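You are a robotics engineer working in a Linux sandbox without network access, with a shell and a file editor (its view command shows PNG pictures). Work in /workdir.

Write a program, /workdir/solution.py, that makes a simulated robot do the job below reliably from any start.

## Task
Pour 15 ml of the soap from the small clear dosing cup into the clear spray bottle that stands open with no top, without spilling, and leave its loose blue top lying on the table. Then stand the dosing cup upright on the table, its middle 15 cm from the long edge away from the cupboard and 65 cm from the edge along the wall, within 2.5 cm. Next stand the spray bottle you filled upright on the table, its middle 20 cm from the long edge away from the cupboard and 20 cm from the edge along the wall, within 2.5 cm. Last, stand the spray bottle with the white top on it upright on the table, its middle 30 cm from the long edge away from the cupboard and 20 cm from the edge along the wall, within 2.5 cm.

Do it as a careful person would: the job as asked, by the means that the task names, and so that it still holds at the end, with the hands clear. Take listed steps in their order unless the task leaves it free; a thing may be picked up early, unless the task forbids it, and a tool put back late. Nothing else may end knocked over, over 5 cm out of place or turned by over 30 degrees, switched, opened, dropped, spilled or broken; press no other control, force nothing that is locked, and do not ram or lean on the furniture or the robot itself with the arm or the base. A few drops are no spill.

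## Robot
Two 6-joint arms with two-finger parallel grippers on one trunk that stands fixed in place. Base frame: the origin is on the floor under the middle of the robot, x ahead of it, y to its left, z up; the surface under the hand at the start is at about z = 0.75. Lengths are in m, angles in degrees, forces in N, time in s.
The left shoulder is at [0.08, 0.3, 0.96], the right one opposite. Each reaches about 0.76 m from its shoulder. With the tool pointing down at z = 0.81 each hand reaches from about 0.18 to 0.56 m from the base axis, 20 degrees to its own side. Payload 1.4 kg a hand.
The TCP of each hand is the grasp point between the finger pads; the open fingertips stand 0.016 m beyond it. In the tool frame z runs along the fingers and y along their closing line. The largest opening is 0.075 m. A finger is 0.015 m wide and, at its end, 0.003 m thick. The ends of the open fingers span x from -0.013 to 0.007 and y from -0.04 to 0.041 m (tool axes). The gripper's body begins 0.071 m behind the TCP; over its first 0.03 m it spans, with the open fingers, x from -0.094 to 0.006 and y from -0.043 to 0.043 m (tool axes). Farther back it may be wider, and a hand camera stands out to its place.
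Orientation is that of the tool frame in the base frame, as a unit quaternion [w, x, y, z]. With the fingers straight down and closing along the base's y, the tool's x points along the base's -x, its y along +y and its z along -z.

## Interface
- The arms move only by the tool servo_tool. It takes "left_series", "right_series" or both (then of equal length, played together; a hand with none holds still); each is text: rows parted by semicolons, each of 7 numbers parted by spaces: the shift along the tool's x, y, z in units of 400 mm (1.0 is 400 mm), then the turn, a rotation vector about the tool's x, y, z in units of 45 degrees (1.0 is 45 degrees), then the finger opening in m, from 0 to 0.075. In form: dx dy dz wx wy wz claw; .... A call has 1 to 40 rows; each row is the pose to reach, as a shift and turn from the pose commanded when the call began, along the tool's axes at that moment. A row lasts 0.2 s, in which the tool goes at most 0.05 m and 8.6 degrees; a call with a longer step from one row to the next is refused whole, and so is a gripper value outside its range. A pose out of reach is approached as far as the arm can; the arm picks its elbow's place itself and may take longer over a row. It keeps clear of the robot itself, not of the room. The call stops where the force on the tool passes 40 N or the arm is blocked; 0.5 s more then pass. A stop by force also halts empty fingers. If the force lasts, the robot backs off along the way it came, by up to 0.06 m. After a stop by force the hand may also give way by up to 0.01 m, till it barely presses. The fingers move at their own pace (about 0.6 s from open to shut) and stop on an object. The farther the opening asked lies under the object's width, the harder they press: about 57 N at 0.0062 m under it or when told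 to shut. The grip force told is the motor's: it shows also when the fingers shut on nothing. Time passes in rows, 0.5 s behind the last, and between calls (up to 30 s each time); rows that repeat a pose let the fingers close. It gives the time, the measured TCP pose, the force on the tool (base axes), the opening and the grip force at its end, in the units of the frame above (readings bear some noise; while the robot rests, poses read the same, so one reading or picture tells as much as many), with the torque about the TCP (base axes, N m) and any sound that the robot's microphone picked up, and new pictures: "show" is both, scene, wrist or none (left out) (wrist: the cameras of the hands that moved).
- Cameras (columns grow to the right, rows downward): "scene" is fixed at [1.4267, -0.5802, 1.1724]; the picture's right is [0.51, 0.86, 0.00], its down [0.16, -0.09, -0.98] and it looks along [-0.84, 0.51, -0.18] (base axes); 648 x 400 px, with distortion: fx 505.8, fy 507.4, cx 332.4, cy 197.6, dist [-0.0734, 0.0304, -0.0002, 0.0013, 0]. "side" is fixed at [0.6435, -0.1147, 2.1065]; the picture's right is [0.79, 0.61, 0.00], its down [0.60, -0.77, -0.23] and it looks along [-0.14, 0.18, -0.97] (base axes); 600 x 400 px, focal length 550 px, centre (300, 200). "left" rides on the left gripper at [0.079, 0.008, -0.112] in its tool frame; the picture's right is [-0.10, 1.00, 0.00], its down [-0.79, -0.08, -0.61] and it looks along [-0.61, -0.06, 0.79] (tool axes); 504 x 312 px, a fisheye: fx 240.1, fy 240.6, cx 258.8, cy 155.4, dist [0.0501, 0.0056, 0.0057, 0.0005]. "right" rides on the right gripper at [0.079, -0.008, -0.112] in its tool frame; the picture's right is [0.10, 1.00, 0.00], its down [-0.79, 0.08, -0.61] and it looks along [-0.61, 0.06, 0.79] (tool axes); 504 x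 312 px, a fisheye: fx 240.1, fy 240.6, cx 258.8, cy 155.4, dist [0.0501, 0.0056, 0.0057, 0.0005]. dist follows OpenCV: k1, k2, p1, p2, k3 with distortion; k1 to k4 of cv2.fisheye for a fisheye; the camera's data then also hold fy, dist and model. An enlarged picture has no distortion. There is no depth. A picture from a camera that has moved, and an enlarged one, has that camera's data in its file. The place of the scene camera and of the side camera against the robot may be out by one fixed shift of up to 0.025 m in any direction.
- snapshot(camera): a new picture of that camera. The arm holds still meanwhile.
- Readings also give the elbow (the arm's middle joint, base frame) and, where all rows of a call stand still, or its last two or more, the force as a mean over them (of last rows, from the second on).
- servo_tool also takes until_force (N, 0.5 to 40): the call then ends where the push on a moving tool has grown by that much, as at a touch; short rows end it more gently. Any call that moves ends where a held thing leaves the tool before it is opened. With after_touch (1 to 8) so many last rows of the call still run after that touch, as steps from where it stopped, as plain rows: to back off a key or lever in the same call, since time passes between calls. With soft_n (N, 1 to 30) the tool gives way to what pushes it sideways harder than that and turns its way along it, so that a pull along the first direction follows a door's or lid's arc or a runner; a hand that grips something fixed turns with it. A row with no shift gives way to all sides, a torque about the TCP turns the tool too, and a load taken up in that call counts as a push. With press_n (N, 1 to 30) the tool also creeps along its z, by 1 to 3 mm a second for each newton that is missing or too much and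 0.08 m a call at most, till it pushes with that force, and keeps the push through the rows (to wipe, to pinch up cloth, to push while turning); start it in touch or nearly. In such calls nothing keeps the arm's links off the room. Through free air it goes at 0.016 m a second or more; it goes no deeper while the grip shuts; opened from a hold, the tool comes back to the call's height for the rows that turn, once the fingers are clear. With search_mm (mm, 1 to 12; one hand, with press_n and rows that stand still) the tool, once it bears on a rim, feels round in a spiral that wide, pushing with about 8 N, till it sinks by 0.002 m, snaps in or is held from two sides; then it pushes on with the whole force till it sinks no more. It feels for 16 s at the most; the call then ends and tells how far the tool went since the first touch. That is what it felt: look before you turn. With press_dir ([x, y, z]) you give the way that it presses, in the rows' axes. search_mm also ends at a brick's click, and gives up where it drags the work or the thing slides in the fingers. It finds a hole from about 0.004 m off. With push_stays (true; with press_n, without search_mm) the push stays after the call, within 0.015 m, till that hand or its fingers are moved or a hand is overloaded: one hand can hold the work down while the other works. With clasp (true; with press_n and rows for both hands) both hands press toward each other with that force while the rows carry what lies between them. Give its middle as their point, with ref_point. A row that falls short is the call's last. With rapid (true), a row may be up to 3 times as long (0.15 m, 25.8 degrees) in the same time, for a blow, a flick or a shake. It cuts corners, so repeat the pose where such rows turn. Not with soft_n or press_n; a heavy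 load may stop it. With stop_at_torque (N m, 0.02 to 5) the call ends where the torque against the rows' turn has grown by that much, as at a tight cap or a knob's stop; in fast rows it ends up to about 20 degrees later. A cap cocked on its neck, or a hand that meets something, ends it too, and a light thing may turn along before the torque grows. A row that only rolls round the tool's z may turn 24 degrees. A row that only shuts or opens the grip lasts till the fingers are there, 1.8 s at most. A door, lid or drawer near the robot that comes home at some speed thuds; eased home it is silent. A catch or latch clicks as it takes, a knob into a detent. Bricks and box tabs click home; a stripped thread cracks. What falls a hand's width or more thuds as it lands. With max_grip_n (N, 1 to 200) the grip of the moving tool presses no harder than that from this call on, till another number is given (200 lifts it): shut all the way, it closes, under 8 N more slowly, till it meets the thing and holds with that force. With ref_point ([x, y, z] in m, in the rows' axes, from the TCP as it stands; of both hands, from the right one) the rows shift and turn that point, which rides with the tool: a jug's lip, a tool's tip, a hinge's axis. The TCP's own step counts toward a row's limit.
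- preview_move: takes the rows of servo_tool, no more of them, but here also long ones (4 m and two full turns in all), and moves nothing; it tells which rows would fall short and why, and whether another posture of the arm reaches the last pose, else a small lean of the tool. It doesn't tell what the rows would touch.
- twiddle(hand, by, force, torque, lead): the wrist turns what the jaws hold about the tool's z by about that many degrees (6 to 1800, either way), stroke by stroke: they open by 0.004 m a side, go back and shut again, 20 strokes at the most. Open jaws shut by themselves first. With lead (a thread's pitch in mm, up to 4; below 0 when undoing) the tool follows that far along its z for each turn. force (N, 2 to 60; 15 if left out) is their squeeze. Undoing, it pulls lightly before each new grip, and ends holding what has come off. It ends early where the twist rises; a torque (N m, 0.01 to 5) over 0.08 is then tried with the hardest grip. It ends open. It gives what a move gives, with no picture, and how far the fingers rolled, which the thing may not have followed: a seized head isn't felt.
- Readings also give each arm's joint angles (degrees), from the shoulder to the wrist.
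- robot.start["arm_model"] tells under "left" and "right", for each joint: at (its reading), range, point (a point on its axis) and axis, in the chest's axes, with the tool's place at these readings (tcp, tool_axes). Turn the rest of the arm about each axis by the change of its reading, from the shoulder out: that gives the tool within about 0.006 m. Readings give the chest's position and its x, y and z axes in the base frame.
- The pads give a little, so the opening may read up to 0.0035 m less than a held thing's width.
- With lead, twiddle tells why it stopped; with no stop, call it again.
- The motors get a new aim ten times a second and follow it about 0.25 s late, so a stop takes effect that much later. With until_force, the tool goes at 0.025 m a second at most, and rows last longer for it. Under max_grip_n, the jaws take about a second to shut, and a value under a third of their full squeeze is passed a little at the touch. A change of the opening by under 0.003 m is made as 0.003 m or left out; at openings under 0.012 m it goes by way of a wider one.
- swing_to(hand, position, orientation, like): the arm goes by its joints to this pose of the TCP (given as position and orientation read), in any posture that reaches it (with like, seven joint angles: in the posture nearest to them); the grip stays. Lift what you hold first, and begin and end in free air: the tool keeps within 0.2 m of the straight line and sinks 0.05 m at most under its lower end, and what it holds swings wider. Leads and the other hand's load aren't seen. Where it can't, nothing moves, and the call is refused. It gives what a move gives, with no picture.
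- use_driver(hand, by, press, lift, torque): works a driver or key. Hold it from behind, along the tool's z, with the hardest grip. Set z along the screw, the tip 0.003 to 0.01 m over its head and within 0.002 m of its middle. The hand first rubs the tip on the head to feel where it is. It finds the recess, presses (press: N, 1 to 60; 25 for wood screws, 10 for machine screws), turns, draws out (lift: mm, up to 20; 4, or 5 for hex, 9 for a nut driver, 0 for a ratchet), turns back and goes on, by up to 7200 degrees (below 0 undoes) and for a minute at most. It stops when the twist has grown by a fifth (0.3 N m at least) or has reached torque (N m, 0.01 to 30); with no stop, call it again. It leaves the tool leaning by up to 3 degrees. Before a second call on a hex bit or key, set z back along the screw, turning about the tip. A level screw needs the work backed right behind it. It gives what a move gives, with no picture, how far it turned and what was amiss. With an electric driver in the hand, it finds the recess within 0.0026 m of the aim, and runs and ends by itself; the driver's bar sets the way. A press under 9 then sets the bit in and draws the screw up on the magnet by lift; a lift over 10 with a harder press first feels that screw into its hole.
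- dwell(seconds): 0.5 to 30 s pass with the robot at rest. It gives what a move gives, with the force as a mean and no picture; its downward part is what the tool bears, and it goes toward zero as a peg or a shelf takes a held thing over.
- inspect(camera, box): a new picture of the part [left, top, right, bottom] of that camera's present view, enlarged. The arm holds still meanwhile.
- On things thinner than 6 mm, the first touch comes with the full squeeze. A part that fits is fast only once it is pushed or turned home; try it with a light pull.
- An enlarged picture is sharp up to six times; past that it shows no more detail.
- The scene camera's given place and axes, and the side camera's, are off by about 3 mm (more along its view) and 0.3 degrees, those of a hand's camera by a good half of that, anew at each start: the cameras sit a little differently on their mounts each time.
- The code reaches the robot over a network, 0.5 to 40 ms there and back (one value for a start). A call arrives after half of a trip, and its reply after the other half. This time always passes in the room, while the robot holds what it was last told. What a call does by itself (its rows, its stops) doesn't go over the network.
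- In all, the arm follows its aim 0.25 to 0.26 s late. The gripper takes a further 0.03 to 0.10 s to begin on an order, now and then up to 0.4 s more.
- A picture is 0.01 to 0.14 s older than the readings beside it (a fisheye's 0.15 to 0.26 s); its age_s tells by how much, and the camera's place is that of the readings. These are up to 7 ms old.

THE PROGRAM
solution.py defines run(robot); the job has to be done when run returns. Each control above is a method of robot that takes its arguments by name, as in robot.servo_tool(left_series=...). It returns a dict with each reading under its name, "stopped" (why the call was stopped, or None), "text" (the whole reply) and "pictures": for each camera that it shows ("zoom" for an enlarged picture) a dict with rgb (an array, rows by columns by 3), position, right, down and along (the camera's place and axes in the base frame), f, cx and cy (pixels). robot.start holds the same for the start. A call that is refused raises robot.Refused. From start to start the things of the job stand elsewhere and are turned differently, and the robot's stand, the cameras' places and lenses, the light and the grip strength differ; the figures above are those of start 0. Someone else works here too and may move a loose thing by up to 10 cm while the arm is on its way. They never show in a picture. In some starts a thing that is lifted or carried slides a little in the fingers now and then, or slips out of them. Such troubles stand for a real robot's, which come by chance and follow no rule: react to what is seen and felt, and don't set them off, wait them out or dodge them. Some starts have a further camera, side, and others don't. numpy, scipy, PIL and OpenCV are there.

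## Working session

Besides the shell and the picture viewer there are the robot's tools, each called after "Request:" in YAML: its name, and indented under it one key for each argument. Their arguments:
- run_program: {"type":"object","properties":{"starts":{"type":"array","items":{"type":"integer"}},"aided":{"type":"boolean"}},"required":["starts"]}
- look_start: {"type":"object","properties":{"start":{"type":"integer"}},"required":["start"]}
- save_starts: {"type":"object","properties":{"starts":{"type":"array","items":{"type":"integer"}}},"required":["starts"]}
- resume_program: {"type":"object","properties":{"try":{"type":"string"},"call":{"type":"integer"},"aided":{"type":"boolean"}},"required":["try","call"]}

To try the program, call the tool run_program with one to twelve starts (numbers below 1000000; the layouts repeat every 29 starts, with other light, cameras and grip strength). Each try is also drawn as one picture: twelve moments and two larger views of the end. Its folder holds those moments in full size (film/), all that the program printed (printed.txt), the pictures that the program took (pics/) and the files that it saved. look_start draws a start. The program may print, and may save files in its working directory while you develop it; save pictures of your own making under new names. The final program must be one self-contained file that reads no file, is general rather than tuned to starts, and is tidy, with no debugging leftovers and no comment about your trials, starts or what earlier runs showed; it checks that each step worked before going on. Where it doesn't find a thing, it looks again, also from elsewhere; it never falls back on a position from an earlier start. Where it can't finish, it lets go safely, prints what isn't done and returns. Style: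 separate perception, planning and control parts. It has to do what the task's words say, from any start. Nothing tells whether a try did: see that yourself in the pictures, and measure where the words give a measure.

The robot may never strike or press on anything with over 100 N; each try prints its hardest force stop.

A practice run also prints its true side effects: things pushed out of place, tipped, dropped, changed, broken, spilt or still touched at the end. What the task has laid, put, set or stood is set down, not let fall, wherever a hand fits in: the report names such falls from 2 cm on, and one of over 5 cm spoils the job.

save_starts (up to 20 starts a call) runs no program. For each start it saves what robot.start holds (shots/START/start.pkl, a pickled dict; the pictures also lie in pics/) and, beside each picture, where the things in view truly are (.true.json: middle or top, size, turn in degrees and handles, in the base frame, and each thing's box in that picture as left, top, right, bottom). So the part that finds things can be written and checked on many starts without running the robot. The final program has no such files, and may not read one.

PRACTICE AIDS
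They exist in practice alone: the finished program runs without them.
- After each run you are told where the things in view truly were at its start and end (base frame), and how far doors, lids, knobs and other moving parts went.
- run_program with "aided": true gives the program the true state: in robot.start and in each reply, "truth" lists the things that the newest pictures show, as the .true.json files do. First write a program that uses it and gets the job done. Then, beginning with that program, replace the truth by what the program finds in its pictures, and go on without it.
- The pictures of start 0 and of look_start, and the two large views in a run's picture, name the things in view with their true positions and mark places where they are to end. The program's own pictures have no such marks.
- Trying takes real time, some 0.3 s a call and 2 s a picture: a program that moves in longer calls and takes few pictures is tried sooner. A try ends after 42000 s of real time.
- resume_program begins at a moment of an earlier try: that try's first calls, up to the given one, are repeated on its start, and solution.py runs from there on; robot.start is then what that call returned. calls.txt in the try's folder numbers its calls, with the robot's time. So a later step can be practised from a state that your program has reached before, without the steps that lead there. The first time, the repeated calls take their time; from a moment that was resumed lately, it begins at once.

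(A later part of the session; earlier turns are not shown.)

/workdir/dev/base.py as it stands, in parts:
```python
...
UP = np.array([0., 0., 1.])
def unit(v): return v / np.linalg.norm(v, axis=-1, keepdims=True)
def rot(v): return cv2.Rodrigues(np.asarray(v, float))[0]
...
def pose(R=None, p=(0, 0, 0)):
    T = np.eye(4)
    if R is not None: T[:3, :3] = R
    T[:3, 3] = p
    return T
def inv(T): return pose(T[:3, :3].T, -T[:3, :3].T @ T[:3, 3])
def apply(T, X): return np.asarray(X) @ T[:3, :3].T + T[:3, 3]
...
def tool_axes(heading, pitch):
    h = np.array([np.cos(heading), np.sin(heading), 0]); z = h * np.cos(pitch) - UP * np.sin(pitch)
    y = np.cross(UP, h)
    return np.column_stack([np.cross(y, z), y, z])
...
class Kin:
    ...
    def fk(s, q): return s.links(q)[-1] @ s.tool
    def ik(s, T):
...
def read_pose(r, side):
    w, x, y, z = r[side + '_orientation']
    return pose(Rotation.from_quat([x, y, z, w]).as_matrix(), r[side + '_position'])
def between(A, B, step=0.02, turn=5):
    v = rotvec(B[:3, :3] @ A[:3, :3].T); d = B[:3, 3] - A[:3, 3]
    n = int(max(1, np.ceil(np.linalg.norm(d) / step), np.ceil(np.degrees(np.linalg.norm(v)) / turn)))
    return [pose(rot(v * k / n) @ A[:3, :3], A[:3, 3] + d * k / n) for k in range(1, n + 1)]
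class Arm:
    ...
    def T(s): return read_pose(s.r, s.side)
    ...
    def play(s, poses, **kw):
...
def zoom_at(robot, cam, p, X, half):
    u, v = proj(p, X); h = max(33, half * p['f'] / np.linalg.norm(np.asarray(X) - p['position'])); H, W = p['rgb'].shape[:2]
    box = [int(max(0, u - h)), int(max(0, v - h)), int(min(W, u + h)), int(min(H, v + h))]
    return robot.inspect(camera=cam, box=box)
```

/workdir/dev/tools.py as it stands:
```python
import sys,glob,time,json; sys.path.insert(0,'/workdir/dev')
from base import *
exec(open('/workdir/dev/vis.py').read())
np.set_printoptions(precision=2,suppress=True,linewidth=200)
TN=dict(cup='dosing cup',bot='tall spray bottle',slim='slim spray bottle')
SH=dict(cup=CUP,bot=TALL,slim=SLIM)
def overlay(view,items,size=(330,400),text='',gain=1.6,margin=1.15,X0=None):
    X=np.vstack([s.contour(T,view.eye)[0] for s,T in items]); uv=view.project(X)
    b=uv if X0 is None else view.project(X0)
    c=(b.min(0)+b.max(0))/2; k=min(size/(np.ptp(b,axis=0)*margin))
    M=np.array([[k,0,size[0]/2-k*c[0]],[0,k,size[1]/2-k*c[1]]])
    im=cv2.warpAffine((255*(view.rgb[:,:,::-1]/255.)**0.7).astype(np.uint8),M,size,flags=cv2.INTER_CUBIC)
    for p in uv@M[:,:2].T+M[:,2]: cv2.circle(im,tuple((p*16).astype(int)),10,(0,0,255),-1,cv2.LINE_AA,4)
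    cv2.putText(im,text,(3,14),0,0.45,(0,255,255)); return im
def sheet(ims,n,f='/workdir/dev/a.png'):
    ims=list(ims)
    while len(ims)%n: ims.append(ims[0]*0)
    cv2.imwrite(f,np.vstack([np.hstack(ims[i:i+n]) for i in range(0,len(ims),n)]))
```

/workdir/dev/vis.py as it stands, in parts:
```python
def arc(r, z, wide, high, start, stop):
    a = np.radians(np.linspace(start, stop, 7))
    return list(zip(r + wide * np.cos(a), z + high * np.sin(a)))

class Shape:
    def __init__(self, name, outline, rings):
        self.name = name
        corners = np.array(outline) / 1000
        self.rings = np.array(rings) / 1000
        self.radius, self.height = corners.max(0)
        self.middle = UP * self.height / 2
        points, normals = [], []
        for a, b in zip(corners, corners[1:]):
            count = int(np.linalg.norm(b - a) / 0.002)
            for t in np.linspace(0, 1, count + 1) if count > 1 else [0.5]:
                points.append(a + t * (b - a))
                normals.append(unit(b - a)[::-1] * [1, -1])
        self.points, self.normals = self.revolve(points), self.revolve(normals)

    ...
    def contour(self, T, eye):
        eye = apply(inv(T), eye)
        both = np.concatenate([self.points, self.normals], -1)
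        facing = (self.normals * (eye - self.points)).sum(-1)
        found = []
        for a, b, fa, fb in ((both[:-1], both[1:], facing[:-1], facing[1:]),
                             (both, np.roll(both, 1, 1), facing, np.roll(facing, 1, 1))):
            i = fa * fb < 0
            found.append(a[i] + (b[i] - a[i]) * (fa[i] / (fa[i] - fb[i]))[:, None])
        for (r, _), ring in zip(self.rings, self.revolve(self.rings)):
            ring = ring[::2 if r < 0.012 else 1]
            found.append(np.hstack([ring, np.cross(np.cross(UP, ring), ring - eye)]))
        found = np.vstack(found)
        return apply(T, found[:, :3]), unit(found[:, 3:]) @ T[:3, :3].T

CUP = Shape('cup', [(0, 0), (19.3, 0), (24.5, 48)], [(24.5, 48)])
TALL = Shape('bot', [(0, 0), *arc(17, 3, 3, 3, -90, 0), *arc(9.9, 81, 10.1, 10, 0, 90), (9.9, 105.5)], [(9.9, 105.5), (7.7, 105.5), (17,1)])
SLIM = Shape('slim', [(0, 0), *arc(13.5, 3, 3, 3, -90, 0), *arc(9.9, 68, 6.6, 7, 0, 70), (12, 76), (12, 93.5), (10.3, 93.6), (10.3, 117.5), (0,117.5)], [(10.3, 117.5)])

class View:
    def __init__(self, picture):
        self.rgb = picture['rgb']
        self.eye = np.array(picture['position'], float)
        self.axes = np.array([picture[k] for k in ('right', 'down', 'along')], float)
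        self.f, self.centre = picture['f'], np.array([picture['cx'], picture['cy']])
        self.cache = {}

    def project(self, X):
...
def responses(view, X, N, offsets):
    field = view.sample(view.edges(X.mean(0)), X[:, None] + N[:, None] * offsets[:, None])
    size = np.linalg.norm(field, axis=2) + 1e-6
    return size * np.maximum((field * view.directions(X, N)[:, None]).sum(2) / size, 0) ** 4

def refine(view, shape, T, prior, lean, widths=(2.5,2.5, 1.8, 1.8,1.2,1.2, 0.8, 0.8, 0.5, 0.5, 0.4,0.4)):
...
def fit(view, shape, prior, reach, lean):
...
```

View /workdir/dev/a.png

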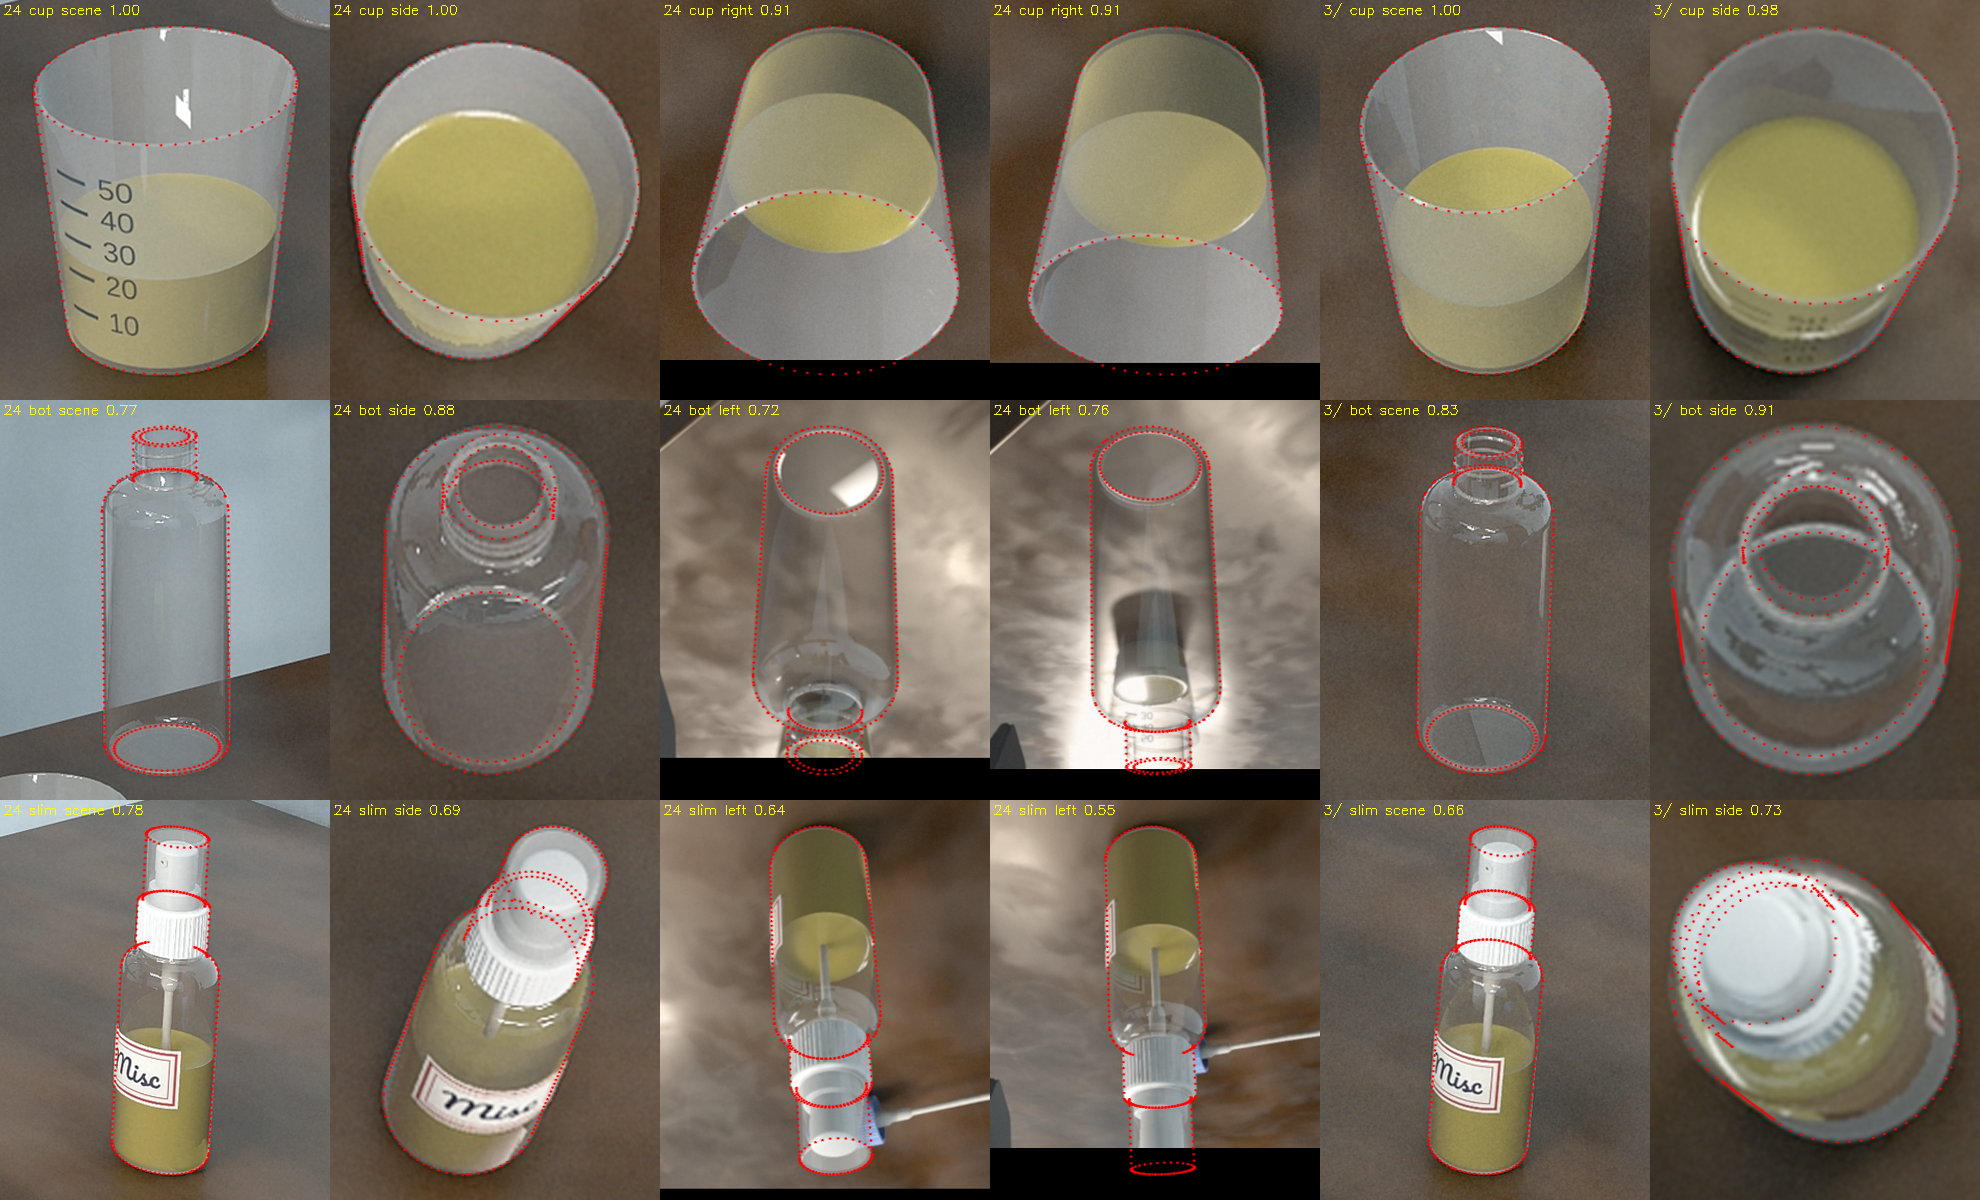

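```bash
cd /workdir && python3 - <<'E'
s=open('dev/vis.py').read()
s=s.replace("""        for (r, _), ring in zip(self.rings""","""        found = np.vstack(found)
        ahead = found[:, None, :3] + unit(eye - found[:, None, :3]) * np.arange(0.004, 0.06, 0.004)[:, None]
        inside = np.interp(ahead[..., 2], *self.corners.T[::-1], 0, 0) - np.hypot(ahead[..., 0], ahead[..., 1])
        found = [found[inside.max(1) < 0.0005]]
        for (r, _), ring in zip(self.rings""")
s=s.replace("        corners = np.array(outline) / 1000\n","        self.corners = corners = np.array(outline) / 1000\n")
open('dev/vis.py','w').write(s)
E
cat > dev/t_cal.py <<'E'
from tools import *
res=pickle.load(open('dev/fits.pkl','rb'))
mk=dict(cup=lambda p:Shape('cup',[(0,0),(p[0],0),(p[1],48)],[(p[2],48)]),
 bot=lambda p:Shape('bot',[(0,0),*arc(p[0]-p[1],p[1],p[1],p[1],-90,0),*arc(p[2],p[3],p[0]-p[2],p[4]-p[3],0,90),(p[2],105.5)],[(p[8],105.5),(p[5],105.5),(p[6],p[7]),(p[9],p[10])]),
 slim=lambda p:Shape('slim',[(0,0),*arc(p[0]-p[1],p[1],p[1],p[1],-90,0),*arc(9.9,p[2],p[0]-9.9,p[3]-p[2],0,70),(p[4],p[5]),(p[4],p[6]),(p[7],p[6]+1),(p[8],117.3)],[(p[8],117.3)]))
P=dict(cup=[19.3,24.5,24.5],bot=[20,3,9.9,81,91,7.7,17,1,9.9,9.9,91],slim=[16.5,3,68,75,12,76,93,10.3,10.3])
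for k in SH:
    D=[[View(x['pic']),T,np.radians(0.3 if x['cam'] in('scene','side') else 4),x,f] for f,x,T,sc in res if x['tag']==k]
    p=np.array(P[k],float)
    for it in range(3):
        sh=mk[k](p); sc=[]
        for d in D: d[1],s,_=refine(d[0],sh,d[1],np.eye(4),d[2],(0.8,.5,.5,.4,.4)); sc.append(s)
        print(k,p,np.mean(sc))
        for i in range(len(p)):
            ds=np.linspace(-1,1,11)*(1.5 if it==0 else 0.5); S=[]
            for dd in ds:
                q=p.copy(); q[i]+=dd; sh=mk[k](q)
                S.append(np.mean([responses(d[0],*sh.contour(d[1],d[0].eye),np.zeros(1)).mean() for d in D]))
            p[i]+=ds[np.argmax(S)]
    print(k,p)
    for cam in('scene','side'): print(cam,np.array([(d[1][:3,3]-[*d[3]['truth'][TN[k]]['centre'][:2],0.75])*1e3 for d in D if d[3]['cam']==cam]).round(0).tolist())
E
time python3 dev/t_cal.py
```

```text
cup [19.3 24.5 24.5] 0.9795655884523827
cup [19.3 24.8 24.5] 0.979498472918765
cup [19.3 24.8 24.6] 0.9796784647092441
cup [19.3 24.8 24.7]
scene [[-15.0, 7.0, 5.0], [4.0, 14.0, 1.0], [-15.0, -10.0, 1.0], [-1.0, 11.0, 2.0], [-22.0, -3.0, -4.0], [4.0, -13.0, -1.0]]
side [[-8.0, 6.0, -2.0], [9.0, 14.0, -9.0], [-15.0, -13.0, -3.0], [18.0, 12.0, -4.0], [-20.0, -4.0, 3.0], [9.0, -11.0, -5.0]]
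bot [20.   3.   9.9 81.  91.   7.7 17.   1.   9.9  9.9 91. ] 0.8509883436122528
bot [20.   3.6 10.2 81.  90.7  7.4 16.7  1.   9.9 10.2 91.3] 0.8496632449911311
bot [20.1  4.  10.2 81.  90.6  7.5 16.4  1.2  9.8 10.3 91.3] 0.8445694492459954
bot [20.2  3.9 10.2 80.9 90.5  7.5 16.3  1.3  9.8 10.3 91.3]
scene [[-13.0, 8.0, 8.0], [-0.0, 16.0, -1.0], [-14.0, -12.0, 4.0], [-0.0, 9.0, 4.0], [-22.0, -2.0, -3.0], [7.0, -11.0, 2.0]]
side [[-9.0, 5.0, 3.0], [9.0, 14.0, -6.0], [-16.0, -13.0, -3.0], [17.0, 12.0, -0.0], [-21.0, -4.0, 3.0], [8.0, -11.0, -2.0]]
slim [16.5  3.  68.  75.  12.  76.  93.  10.3 10.3] 0.8432376171435103
slim [16.8  3.6 66.5 75.3 12.  74.8 93.  10.  10. ] 0.8398836533052499
slim [16.8  3.6 66.  75.4 12.  75.  93.1 10.3  9.9] 0.8499569445867378
slim [16.9  3.8 65.5 75.5 12.  75.  93.1 10.3  9.9]
scene [[-14.0, 9.0, 6.0], [7.0, 13.0, 1.0], [-14.0, -12.0, 3.0], [-0.0, 9.0, 5.0], [-22.0, -1.0, -2.0], [6.0, -12.0, -1.0]]
side [[-8.0, 7.0, -3.0], [11.0, 16.0, -11.0], [-16.0, -13.0, -3.0], [16.0, 16.0, -10.0], [-20.0, 0.0, -7.0], [10.0, -8.0, -9.0]]
real	0m16.974s
user	0m16.996s
sys	0m0.152s
```

```bash
cd /workdir && python3 - <<'E'
import re
s=open('dev/vis.py').read()
a=s.index('CUP = Shape'); b=s.index('class View')
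s=s[:a]+'''CUP = Shape('cup', [(0, 0), (19.3, 0), (24.7, 48)], [(24.6, 48)])
TALL = Shape('bot', [(0, 0), *arc(16.5, 3.6, 3.6, 3.6, -90, 0), *arc(10.1, 81, 10, 9.7, 0, 90), (10.1, 105.5)], [(9.8, 105.5), (7.5, 105.5), (16.6,1.1), (10.2,91.3)])
SLIM = Shape('slim', [(0, 0), *arc(13.1, 3.6, 3.6, 3.6, -90, 0), *arc(9.9, 66, 6.8, 9.3, 0, 70), (12, 75), (12, 93), (10.3, 94), (10.1, 117.3)], [(10.1, 117.3)])

'''+s[b:]
open('dev/vis.py','w').write(s)
E
cat > dev/exp.py <<'E'
class Rig:
    def __init__(s, robot):
        np.set_printoptions(precision=1,suppress=True,linewidth=200)
        s.robot=robot; s.arms={k:Arm(robot,k) for k in('left','right')}; s.P=P=dict(robot.start['pictures']); s.out=[]
        s.truth={t['name']:t for t in robot.start['truth']}
        s.mounts={k:inv(read_pose(robot.start,k))@pose(np.column_stack([P[k][j] for j in('right','down','along')]),P[k]['position']) for k in s.arms}
        for a in s.arms.values(): d=np.radians([.17,.72,.28,.55,.25,.33]); a.lag={1:d.copy(),-1:-d}
    def look(s,tag,cam,X,half):
        p=dict(s.P[cam])
        if cam in s.mounts:
            C=s.arms[cam].T@s.mounts[cam]; p.update(right=C[:3,0],down=C[:3,1],along=C[:3,2],position=C[:3,3])
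        r=zoom_at(s.robot,cam,p,X,half)
        tr={t['name']:t for t in r['truth']}; s.truth.update(tr)
        s.out.append(dict(tag=tag,cam=cam,pic=r['pictures']['zoom'],truth=tr,T=s.arms['right'].T,TL=s.arms['left'].T)); return View(r['pictures']['zoom'])
    def c(s,n): return np.array(s.truth[n]['centre'])
def glide(a,path,**kw):
    q0=q=a.kin.ik(a.T); cmds=[]; extra=np.zeros(6); ref=q0.copy(); sg=np.zeros(6)
    for T in path:
        q=a.kin.ik(T); d=q-ref; mv=np.abs(d)>np.radians(0.1)
        sg=np.where(mv,np.sign(d),sg); ref=np.where(mv,q,ref)
        extra=np.where(sg>0,a.lag[1],np.where(sg<0,a.lag[-1],(a.lag[1]+a.lag[-1])/2))
        cmds.append(a.kin.fk(q+extra))
    a.play(cmds,**kw)
    qn=a.kin.ik(a.T)
    for j in range(6):
        if sg[j]: a.lag[int(sg[j])][j]+=0.4*(q[j]-qn[j])
    return (a.T[:3,3]-path[-1][:3,3])*1e3, np.degrees(qn-q)
def go(a,G,step=0.02,turn=5,n=1,tol=1.0):
    for i in range(n):
        e=glide(a,between(a.T,G,step,turn))
        if np.linalg.norm(e[0])<tol: break
    return e
def grab_cup(g,pitch=40,z=0.030,force=12):
    a=g.arms['right']; cup=g.c('dosing cup')
    h=np.arctan2(cup[1]+0.3,cup[0]-0.06); R=tool_axes(h,np.radians(pitch)); hv=np.array([np.cos(h),np.sin(h),0])
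    go(a,pose(R,cup-0.06*hv+[0,0,0.05]))
    C=fit(g.look('pre','right',cup,0.07),CUP,pose(None,cup-CUP.middle),0.03,0.07)[0]
    go(a,pose(R,C[:3,3]+[0,0,z]),n=2)
    C=fit(g.look('at','right',cup,0.06),CUP,C,0.015,0.05)[0]
    go(a,pose(R,apply(C,[0,0,z])),n=2)
    a.w=0.0; a.play([a.cmd]*6,max_grip_n=force)
    H=inv(a.T)@C
    go(a,pose(R,cup+[0,0,0.12]))
    C,sc,_=fit(g.look('lift','right',a.T[:3,3],0.05),CUP,a.T@H,0.01,0.05)
    H=inv(a.T)@C; zc=H[:3,2]; x=unit(np.cross([0,1,0],zc)); H[:3,:3]=np.column_stack([x,np.cross(zc,x),zc])
    print('in hand',apply(H,CUP.middle)*1e3,np.degrees(np.arctan2(-zc[2],-zc[0])),np.degrees(zc[1]),sc,a.r['right_gripper_width'],a.r['right_finger_force'])
    return H
E
cat > dev/e4.py <<'E'
def run(robot):
    g=Rig(robot); a=g.arms['right']; l=g.arms['left']; bot=g.c('tall spray bottle')
    H=grab_cup(g)
    rad=np.arctan2(bot[1]+0.3,bot[0]-0.06)
    h=np.radians(-20); go(l,pose(l.T[:3,:3],[0.3,0.15,0.9])); go(l,pose(tool_axes(h,np.radians(25)),bot+[-0.11*np.cos(h),-0.11*np.sin(h),0.075]))
    ph=rad+np.radians(45); pv=np.array([np.cos(ph),np.sin(ph),0]); lip=np.array([0.0247,0,0.048]); mouth=np.array([bot[0],bot[1],0.8555])
    def cup_at(tilt,up,ph=ph,az=0):
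        Rc=rot(UP*ph)@rot([0,np.radians(tilt),0]); return pose(Rc,mouth+UP*up-Rc@lip)@pose(rot(UP*az))
    def truec(r): 
        t=[t for t in r['truth'] if t['name']=='dosing cup'][0]; return np.array(t['centre']),t['tilt'],t['yaw']
    go(a,cup_at(0,0.08)@inv(H)); off=np.zeros(3)
    for tilt in [25,40,44,47]:
        C=cup_at(tilt,0.025 if tilt>30 else 0.05); G=pose(None,off)@C@inv(H); e=go(a,G,turn=3,n=2)
        g.look('t%d'%tilt,'left',mouth,0.06); c=g.c('dosing cup'); print(tilt,e,g.truth['dosing cup']['tilt'],(c-apply(C,CUP.middle))*1e3)
        off=apply(a.T@H,CUP.middle)-c
    dt=g.truth['dosing cup']['tilt']-47; last=47
    for tilt,rate in [(54,2),(57,1),(60,1),(63,1),(72,3),(80,1)]:
        tilt-=dt; n=int(np.ceil(abs(tilt-last)/rate))
        e=glide(a,[pose(None,off)@cup_at(t,0.025)@inv(H) for t in np.linspace(last,tilt,n+1)[1:]]); last=tilt
        print(tilt+dt,e,truec(a.r)[1],(truec(a.r)[0]-apply(cup_at(tilt,0.025),CUP.middle))*1e3)
        for k in range(3):
            g.look('p%d_%d'%(tilt+dt,k),'left',mouth+[0,0,.01],0.04); robot.dwell(seconds=[0.5,1.5,1][k])
        off=apply(a.T@H,CUP.middle)-g.c('dosing cup')
    g.look('end','scene',bot,0.09)
    go(a,cup_at(60,0.06)@inv(H)); g.look('x','scene',mouth,0.2)
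    rec=[]
    for dph,az in [(45,0),(90,0),(0,0),(-60,0),(60,-40),(90,-40),(-60,40)]:
        for tilt in [20,30,40,45,50,55,60,65,70,75,70,65,60,50]:
            G=cup_at(tilt,0.07,rad+np.radians(dph),np.radians(az))@inv(H); q=a.kin.ik(G)
            if q is None or (q<a.kin.range[:,0]+.03).any() or (q>a.kin.range[:,1]-.03).any(): continue
            q0=a.kin.ik(a.T); n=int(np.degrees(np.abs(q-q0).sum())/6)+2
            e=glide(a,[a.kin.fk(q0+(q-q0)*k/n) for k in range(1,n+1)])
            rec.append((dph,az,tilt,a.T,a.kin.ik(a.T),truec(a.r),e))
    pickle.dump((g.out,rec,H,a.log),open('e4.pkl','wb'))
E
cat dev/base.py dev/vis.py dev/exp.py dev/e4.py > solution.py
```

```text
(no output)
```

Request:
run_program:
  starts: [24]
  aided: true

```text
start 24: the program crashed; ended at 44 s after 43 calls; force stops 0; side effects: dosing cup tipped; dosing cup is still touched; picture: runs/007_start24/film.png
truly, at the start (base frame, m): dosing cup middle [0.529, -0.115, 0.774], turned 29.0 degrees; tall spray bottle middle [0.426, -0.014, 0.803], turned 178.0 degrees; table top top [0.85, -0.175, 0.75], turned 0.0 degrees; slim spray bottle middle [0.65, 0.12, 0.795], turned 0.0 degrees; white spray button middle [0.65, 0.12, 0.859], slid to -0.0 (shut 0.0, open 0.005); spray hood middle [0.65, 0.12, 0.856], turned 0.0 degrees; spray top middle [0.65, 0.12, 0.803], turned 0.0 degrees; jar lid middle [0.74, -0.35, 0.779], turned 0.0 degrees; travel jar middle [0.74, -0.35, 0.766], turned 0.0 degrees; bottle cap middle [0.75, -0.48, 0.831], turned -85.0 degrees; medium travel bottle middle [0.75, -0.48, 0.793], turned -85.0 degrees
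truly, at the end (base frame, m): dosing cup middle [0.422, -0.048, 0.886], turned 97.0 degrees; tall spray bottle middle [0.426, -0.014, 0.803], turned 178.0 degrees; table top top [0.85, -0.175, 0.75], turned 0.0 degrees; slim spray bottle middle [0.65, 0.12, 0.795], turned 0.0 degrees; white spray button middle [0.65, 0.12, 0.859], slid to -0.0 (shut 0.0, open 0.005); spray hood middle [0.65, 0.12, 0.856], turned 0.0 degrees; spray top middle [0.65, 0.12, 0.803], turned 0.0 degrees; blue spray button middle [0.8, 0.069, 0.762], slid to -0.0 (shut 0.0, open 0.005); spray top middle [0.8, 0.132, 0.762], turned 0.0 degrees
truly, parts that move: white spray button slides from 0 (shut) to 5 (open) mm: -0 at the start, -0 to -0 on the way, -0 at the end; blue spray button slides from 0 (shut) to 5 (open) mm: -0 at the start, -0 to -0 on the way, -0 at the end
in hand [0.2 1.1 5.3] 43.42957061757269 -0.44480388898968043 0.8391523216540067 0.0446 10.3
25 (array([ 1.1, -0.6,  1.6]), array([-0. , -0.1, -0.3,  0.2,  0.3, -0.1])) 30 [  1.  -11.7  -2.2]
40 (array([-0. ,  0.6,  0.1]), array([ 0.1, -0.2,  0.3, -0.4,  0.1,  0.2])) 45 [0.2 2.1 4. ]
44 (array([-0.2,  0.3, -0.7]), array([-0.1,  0.1, -0.1,  0.1, -0.4, -0.2])) 49 [0.2 0.2 0.6]
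47 (array([-0. ,  0.5, -0.5]), array([-0. , -0.1,  0.2, -0.2, -0.3, -0.2])) 51 [ 1.2  0.1 -0.2]
54 (array([-0.2,  0. ,  0.2]), array([-0.1, -0.3,  0.5, -0.4, -0.2,  0. ])) 54 [0.2 1.  1. ]
57 (array([ 0.8,  1. , -0.3]), array([ 0. ,  0.8, -1.4,  0.7, -0. ,  0. ])) 58 [1.1 1.8 0.2]
60 (array([-0.3, -0.7, -0.8]), array([-0.3, -4.3,  7.9, -5.3, -0.9, -0.5])) 59 [ 0.1 -0.5 -1.6]
Traceback (most recent call last):
  File "solution.py", line 288, in run
    e=glide(a,[pose(None,off)@cup_at(t,0.025)@inv(H) for t in np.linspace(last,tilt,n+1)[1:]]); last=tilt
  File "solution.py", line 241, in glide
    q=a.kin.ik(T); d=q-ref; mv=np.abs(d)>np.radians(0.1)
                     ~^~~~
TypeError: unsupported operand type(s) for -: 'NoneType' and 'float'
```

```bash
cd /workdir && sed -i 's/ph=rad+np.radians(45)/ph=rad+np.radians(75)/; s/h=np.radians(-20); go(l/h=np.radians(-10); go(l/' dev/e4.py && cat dev/base.py dev/vis.py dev/exp.py dev/e4.py > solution.py
```

```text
(no output)
```

Request:
run_program:
  starts: [24]
  aided: true

```text
start 24: the program crashed; ended at 63 s after 67 calls; force stops 0; side effects: dosing cup tipped; dosing cup is still touched; picture: runs/008_start24/film.png
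truly, at the start (base frame, m): dosing cup middle [0.529, -0.115, 0.774], turned 29.0 degrees; tall spray bottle middle [0.426, -0.014, 0.803], turned 178.0 degrees; table top top [0.85, -0.175, 0.75], turned 0.0 degrees; slim spray bottle middle [0.65, 0.12, 0.795], turned 0.0 degrees; white spray button middle [0.65, 0.12, 0.859], slid to -0.0 (shut 0.0, open 0.005); spray hood middle [0.65, 0.12, 0.856], turned 0.0 degrees; spray top middle [0.65, 0.12, 0.803], turned 0.0 degrees; jar lid middle [0.74, -0.35, 0.779], turned 0.0 degrees; travel jar middle [0.74, -0.35, 0.766], turned 0.0 degrees; bottle cap middle [0.75, -0.48, 0.831], turned -85.0 degrees; medium travel bottle middle [0.75, -0.48, 0.793], turned -85.0 degrees
truly, at the end (base frame, m): dosing cup middle [0.437, -0.044, 0.889], turned 144.0 degrees; tall spray bottle middle [0.426, -0.014, 0.803], turned 178.0 degrees; table top top [0.85, -0.175, 0.75], turned 0.0 degrees; slim spray bottle middle [0.65, 0.12, 0.795], turned 0.0 degrees; white spray button middle [0.65, 0.12, 0.859], slid to -0.0 (shut 0.0, open 0.005); spray hood middle [0.65, 0.12, 0.856], turned 0.0 degrees; spray top middle [0.65, 0.12, 0.803], turned 0.0 degrees; blue spray button middle [0.8, 0.069, 0.762], slid to -0.0 (shut 0.0, open 0.005); spray top middle [0.8, 0.132, 0.762], turned 0.0 degrees
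truly, parts that move: white spray button slides from 0 (shut) to 5 (open) mm: -0 at the start, -0 to -0 on the way, -0 at the end; blue spray button slides from 0 (shut) to 5 (open) mm: -0 at the start, -0 to -0 on the way, -0 at the end
in hand [0.3 1.1 6.2] 43.16045359377666 -0.3404996980147398 0.8351278177938579 0.0447 10.3
25 (array([ 0. , -0.4, -0.2]), array([-0.1,  0.2, -0.4,  0.4, -0.1, -0.2])) 30 [  2.3 -11.1  -3.2]
40 (array([-0.3,  0.8, -0.5]), array([-0.1,  0.1, -0. , -0. , -0.4, -0. ])) 45 [1.6 0.6 3. ]
44 (array([ 0.8, -0.1, -0.2]), array([-0.1, -0. ,  0.1, -0.3,  0. ,  0.1])) 49 [-0.5  1.7  0.6]
47 (array([ 0.6,  0.9, -1.2]), array([-0.1,  0.3, -0.4, -0. , -0.3,  0.1])) 52 [ 1.6  0.7 -0.2]
54 (array([0.8, 0.9, 0.6]), array([-0.1, -0.2,  0.1, -0.3, -0.2, -0.1])) 54 [1.6 0.6 0.6]
57 (array([-0.4, -0.2,  0.1]), array([-0.1,  0. , -0.1,  0.2, -0.3, -0.2])) 57 [-0.3  0.4  0.8]
60 (array([ 0.3, -0.6, -0. ]), array([-0. , -0.2,  0.3, -0.3,  0.2,  0.2])) 60 [-0.2  0.1  1. ]
63 (array([0.6, 0.2, 0.5]), array([-0.1,  0.1, -0.4,  0.1, -0.1, -0. ])) 63 [0.9 0.8 1.3]
72 (array([-1. ,  0.1, -0.3]), array([ 0.1, -0.4,  0.8, -0.4, -0. ,  0. ])) 72 [-0.4  1.2  1.1]
80 (array([-0.9, -3.8, -8.6]), array([ -1.6,  -7.7,  14.4, -10. ,  -4.6,  -2.9])) 74 [-0.6 -2.8 -9.1]
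Traceback (most recent call last):
  File "solution.py", line 294, in run
    go(a,cup_at(60,0.06)@inv(H)); g.look('x','scene',mouth,0.2)
    ~~^^^^^^^^^^^^^^^^^^^^^^^^^^
  File "solution.py", line 252, in go
    e=glide(a,between(a.T,G,step,turn))
  File "solution.py", line 245, in glide
    a.play(cmds,**kw)
    ~~~~~~^^^^^^^^^^^
  File "solution.py", line 77, in play
    s.r = s.robot.servo_tool(**{s.side + '_series': '; '.join(rows)}, **kw)
          ~~~~~~~~~~~~~~~~~~^^^^^^^^^^^^^^^^^^^^^^^^^^^^^^^^^^^^^^^^^^^^^^^
Refused: row 1 steps farther than a row can; nothing moved
```

```bash
cd /workdir && ls runs/008_start24/pics/*zoom.png | wc -l; python3 - <<'E'
import sys; sys.path.insert(0,'dev')
from tools import *
fs=sorted(glob.glob('runs/008_start24/pics/*zoom.png'))[6:22]
ims=[]
for f in fs:
    im=cv2.imread(f)[::-1,::-1]; im=(255*(im/255.)**0.7).astype(np.uint8); cv2.putText(im,f[-12:],(3,14),0,0.45,(0,255,255)); ims.append(im)
sheet(ims,4)
E
```

```text
26
```

View /workdir/dev/a.png

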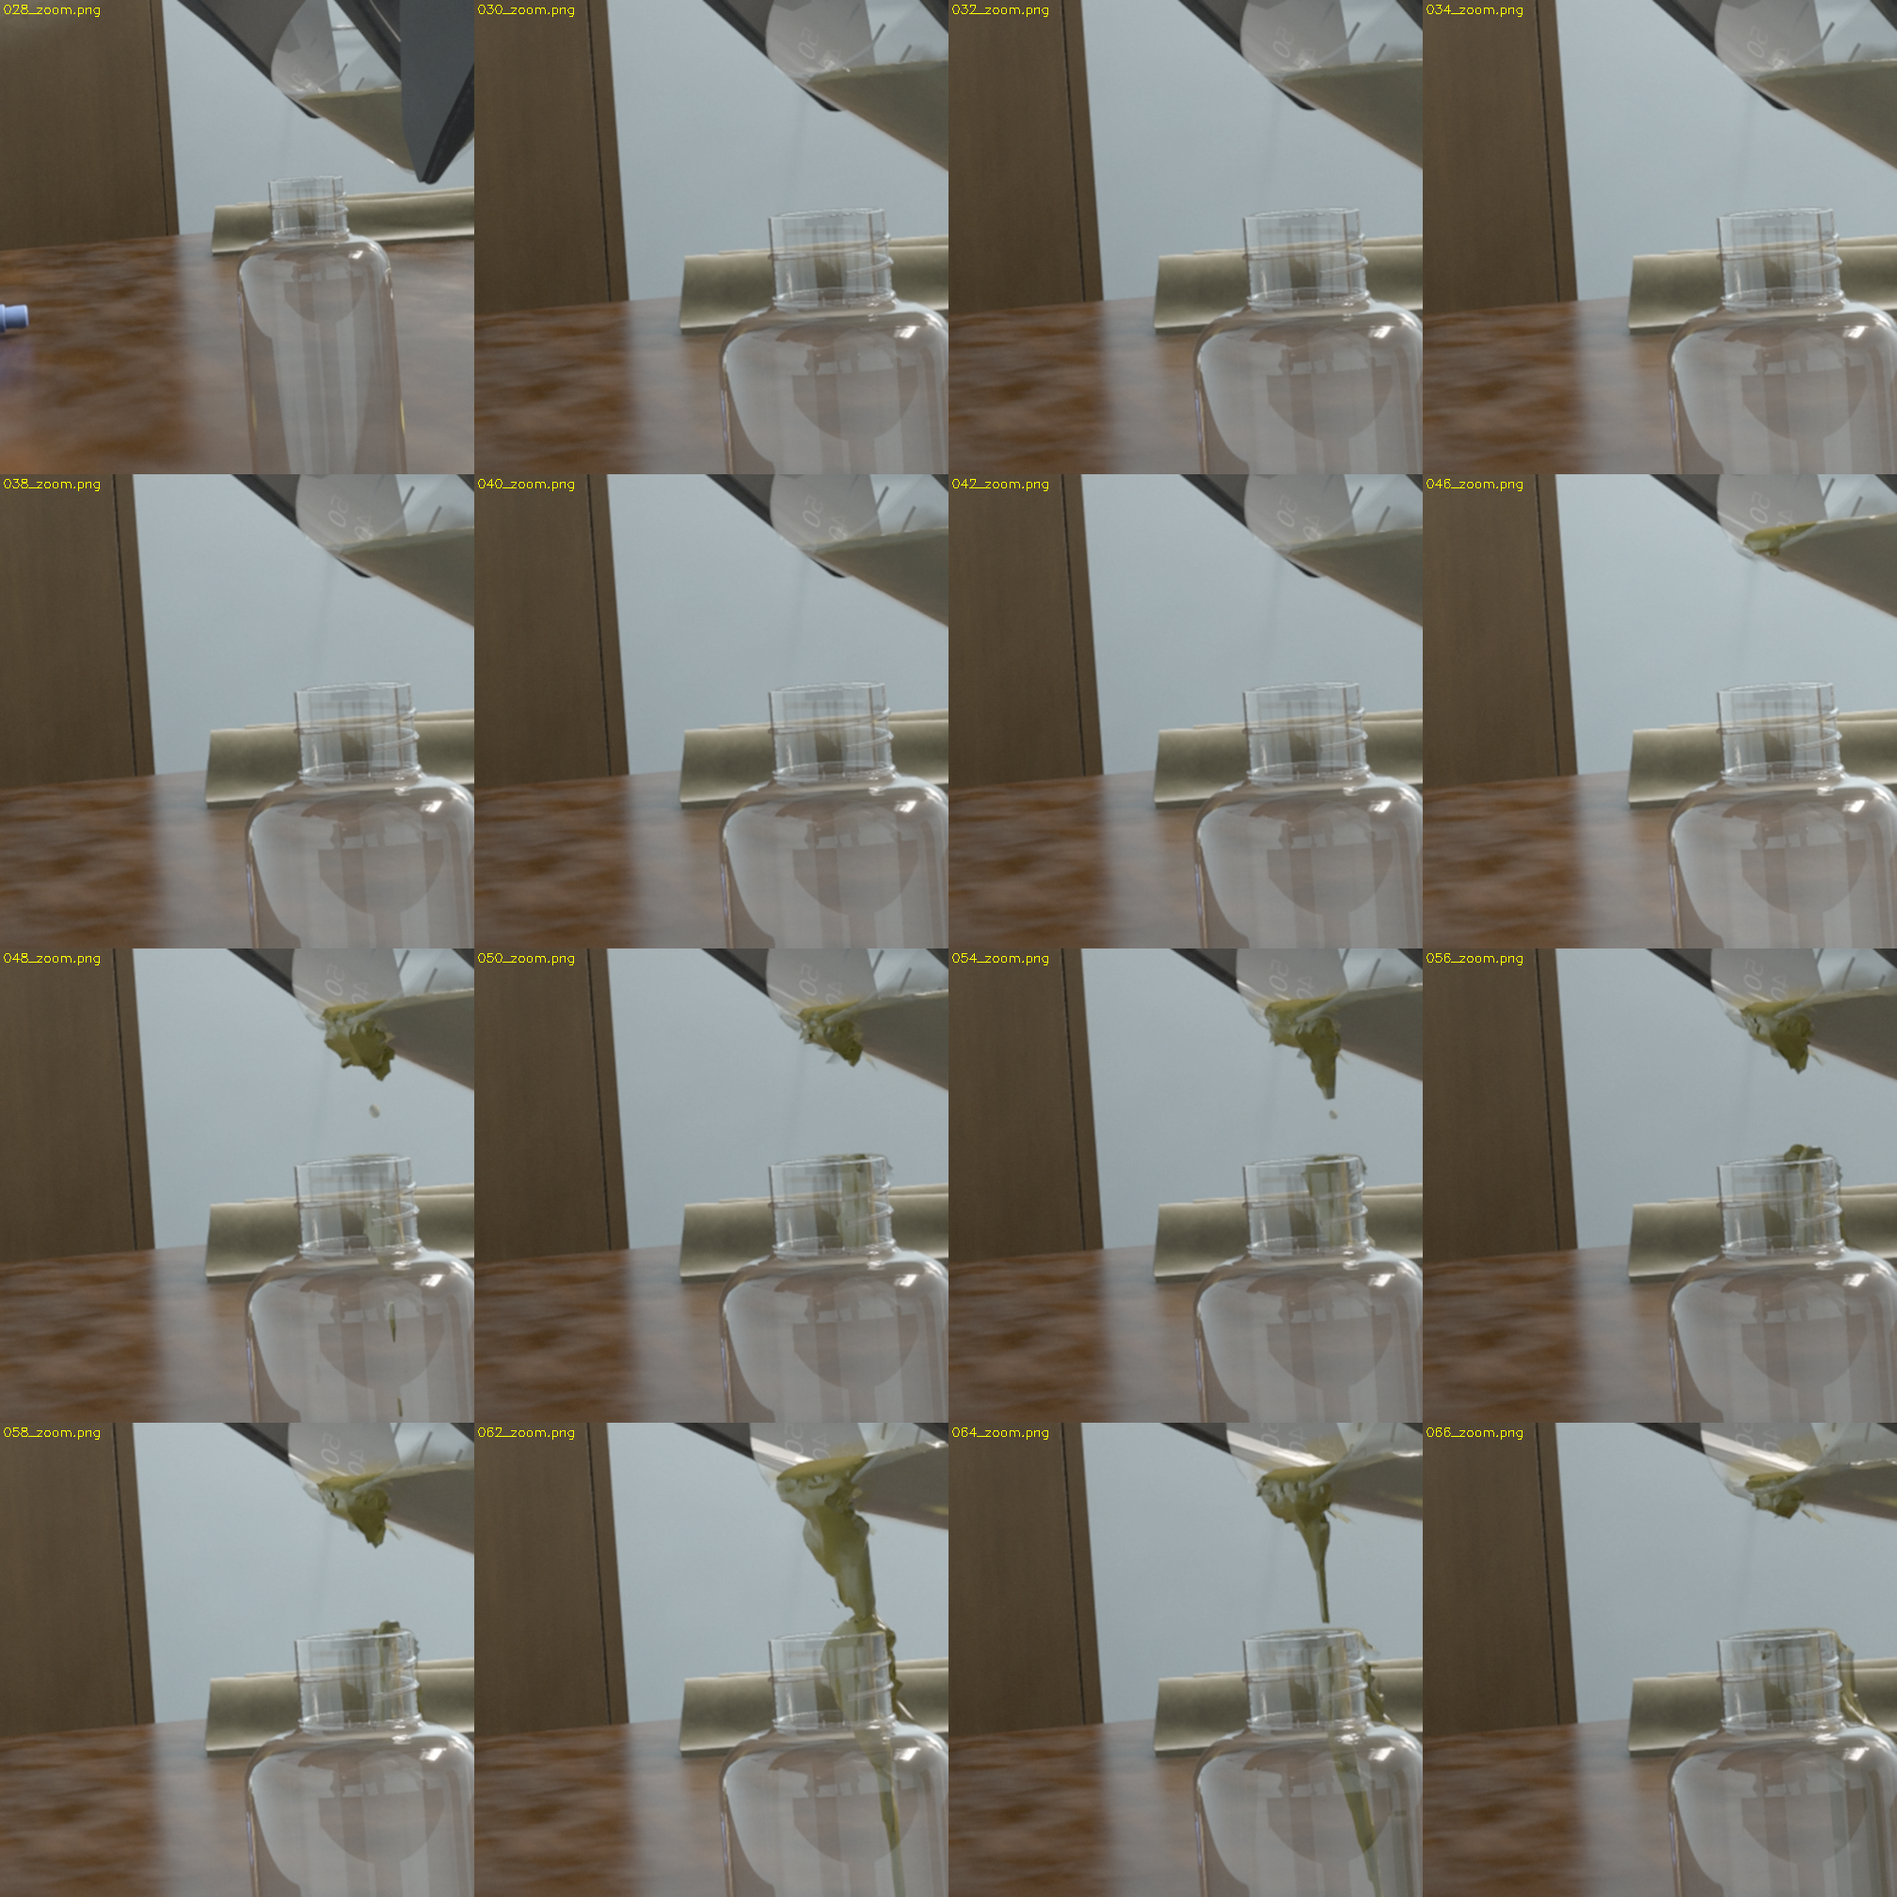

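```bash
cd /workdir
python3 - <<'E'
s=open('dev/e4.py').read()
s=s.replace("ph=rad+np.radians(75)","ph=rad+np.radians(90)").replace("h=np.radians(-10)","h=np.radians(0)")
s=s.replace("mouth+UP*up-Rc@lip","mouth+UP*up+rot(UP*ph)[:,0]*0.006-Rc@lip").replace("0.025","0.016")
s=s.replace("[(54,2),(57,1),(60,1),(63,1),(72,3),(80,1)]","[(57,2),(61,0.3),(65,0.3),(69,0.3),(73,0.3),(78,0.3),(82,0.3)]")
s=s.replace("for k in range(3):","for k in range(2):").replace("[0.5,1.5,1][k]","[2.0,0.5][k]")
s=s.replace("or (q>a.kin.range[:,1]-.03).any()","or (q>a.kin.range[:,1]-.03).any() or q[2]<0.65").replace("cup_at(tilt,0.07,","cup_at(tilt,0.06 if tilt<40 else 0.04,")
s=s.replace("[(45,0),(90,0),(0,0),(-60,0),(60,-40),(90,-40),(-60,40)]","[(90,0),(90,-30),(60,-40),(90,-50),(-60,40),(-90,30),(-90,0)]")
open('dev/e4.py','w').write(s)
s=open('dev/exp.py').read()
s=s.replace("+=0.4*(q[j]-qn[j])","+=0.4*np.clip(q[j]-qn[j],-.006,.006)")
open('dev/exp.py','w').write(s)
E
cat dev/base.py dev/vis.py dev/exp.py dev/e4.py > solution.py
```

```text
(no output)
```

Request:
run_program:
  starts: [24]
  aided: true

```text
start 24: the program crashed; ended at 79 s after 62 calls; force stops 0; side effects: dosing cup tipped; dosing cup is still touched; picture: runs/009_start24/film.png
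truly, at the start (base frame, m): dosing cup middle [0.529, -0.115, 0.774], turned 29.0 degrees; tall spray bottle middle [0.426, -0.014, 0.803], turned 178.0 degrees; table top top [0.85, -0.175, 0.75], turned 0.0 degrees; slim spray bottle middle [0.65, 0.12, 0.795], turned 0.0 degrees; white spray button middle [0.65, 0.12, 0.859], slid to -0.0 (shut 0.0, open 0.005); spray hood middle [0.65, 0.12, 0.856], turned 0.0 degrees; spray top middle [0.65, 0.12, 0.803], turned 0.0 degrees; jar lid middle [0.74, -0.35, 0.779], turned 0.0 degrees; travel jar middle [0.74, -0.35, 0.766], turned 0.0 degrees; bottle cap middle [0.75, -0.48, 0.831], turned -85.0 degrees; medium travel bottle middle [0.75, -0.48, 0.793], turned -85.0 degrees
truly, at the end (base frame, m): dosing cup middle [0.442, -0.029, 0.89], turned 164.0 degrees; tall spray bottle middle [0.426, -0.014, 0.803], turned 178.0 degrees; table top top [0.85, -0.175, 0.75], turned 0.0 degrees; slim spray bottle middle [0.65, 0.12, 0.795], turned 0.0 degrees; white spray button middle [0.65, 0.12, 0.859], slid to -0.0 (shut 0.0, open 0.005); spray hood middle [0.65, 0.12, 0.856], turned 0.0 degrees; spray top middle [0.65, 0.12, 0.803], turned 0.0 degrees; blue spray button middle [0.8, 0.069, 0.762], slid to -0.0 (shut 0.0, open 0.005); spray top middle [0.8, 0.132, 0.762], turned 0.0 degrees
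truly, parts that move: white spray button slides from 0 (shut) to 5 (open) mm: -0 at the start, -0 to -0 on the way, -0 at the end; blue spray button slides from 0 (shut) to 5 (open) mm: -0 at the start, -0 to -0 on the way, -0 at the end
in hand [2.9 0.9 6.6] 42.27953634008687 -0.0635158367535742 0.8530754816901314 0.0449 10.7
25 (array([ 2.3, -2.3, -1.6]), array([-0.3, -2.7,  5.1, -5.5,  0.3,  5.7])) 30 [  5.7 -13.1  -4.2]
40 (array([ 1.2, -0.8, -2.5]), array([-0.1,  0.2,  0.2, -1.3,  0.2,  5.4])) 45 [ 2.5 -0.7  0. ]
44 (array([-0.9, -3.2, -2.9]), array([-0.3,  0.4,  0. , -0.4, -0.1,  5. ])) 49 [-1.5 -1.6 -1.4]
47 (array([ 2.5, -1.8, -0.1]), array([-0.4,  0.4, -0.6, -0.6, -0. ,  5. ])) 52 [ 0.5 -1.6 -0.2]
57 (array([ 0.2,  0.3, -1.4]), array([-0.1,  1.8, -2.9,  1.4, -0.2,  5.2])) 56 [2.7 0.2 0.8]
61 (array([ 0.1,  1.6, -2.6]), array([-0.1,  2.6, -4.2,  2.3, -0.5,  5.1])) 60 [-1.1  0.8 -1.6]
65 (array([1.3, 1.1, 0.5]), array([-0.1,  2.4, -4.4,  2.5, -0.1,  4.8])) 65 [2.3 2.4 1.1]
69 (array([ 0.5,  1.4, -0.7]), array([-0.2,  3.5, -6.4,  4.2, -0.5,  5. ])) 68 [-0.3  1.8 -0.2]
73 (array([ 0.9,  2.2, -0.1]), array([-0.1,  4.1, -7.6,  5. , -0.3,  5. ])) 73 [0.3 3.1 1.6]
78 (array([1.5, 3.3, 1. ]), array([-0.1,  4.5, -8.6,  5.6, -0.3,  5. ])) 78 [1.1 4.  0.9]
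82 (array([ 2.6,  2.6, -0.3]), array([-1. ,  3.9, -8.5,  5.2, -3.1,  3.5])) 79 [ 1.9  3.1 -0.2]
Traceback (most recent call last):
  File "solution.py", line 294, in run
    go(a,cup_at(60,0.06)@inv(H)); g.look('x','scene',mouth,0.2)
    ~~^^^^^^^^^^^^^^^^^^^^^^^^^^
  File "solution.py", line 252, in go
    e=glide(a,between(a.T,G,step,turn))
  File "solution.py", line 245, in glide
    a.play(cmds,**kw)
    ~~~~~~^^^^^^^^^^^
  File "solution.py", line 77, in play
    s.r = s.robot.servo_tool(**{s.side + '_series': '; '.join(rows)}, **kw)
          ~~~~~~~~~~~~~~~~~~^^^^^^^^^^^^^^^^^^^^^^^^^^^^^^^^^^^^^^^^^^^^^^^
Refused: row 1 steps farther than a row can; nothing moved
```

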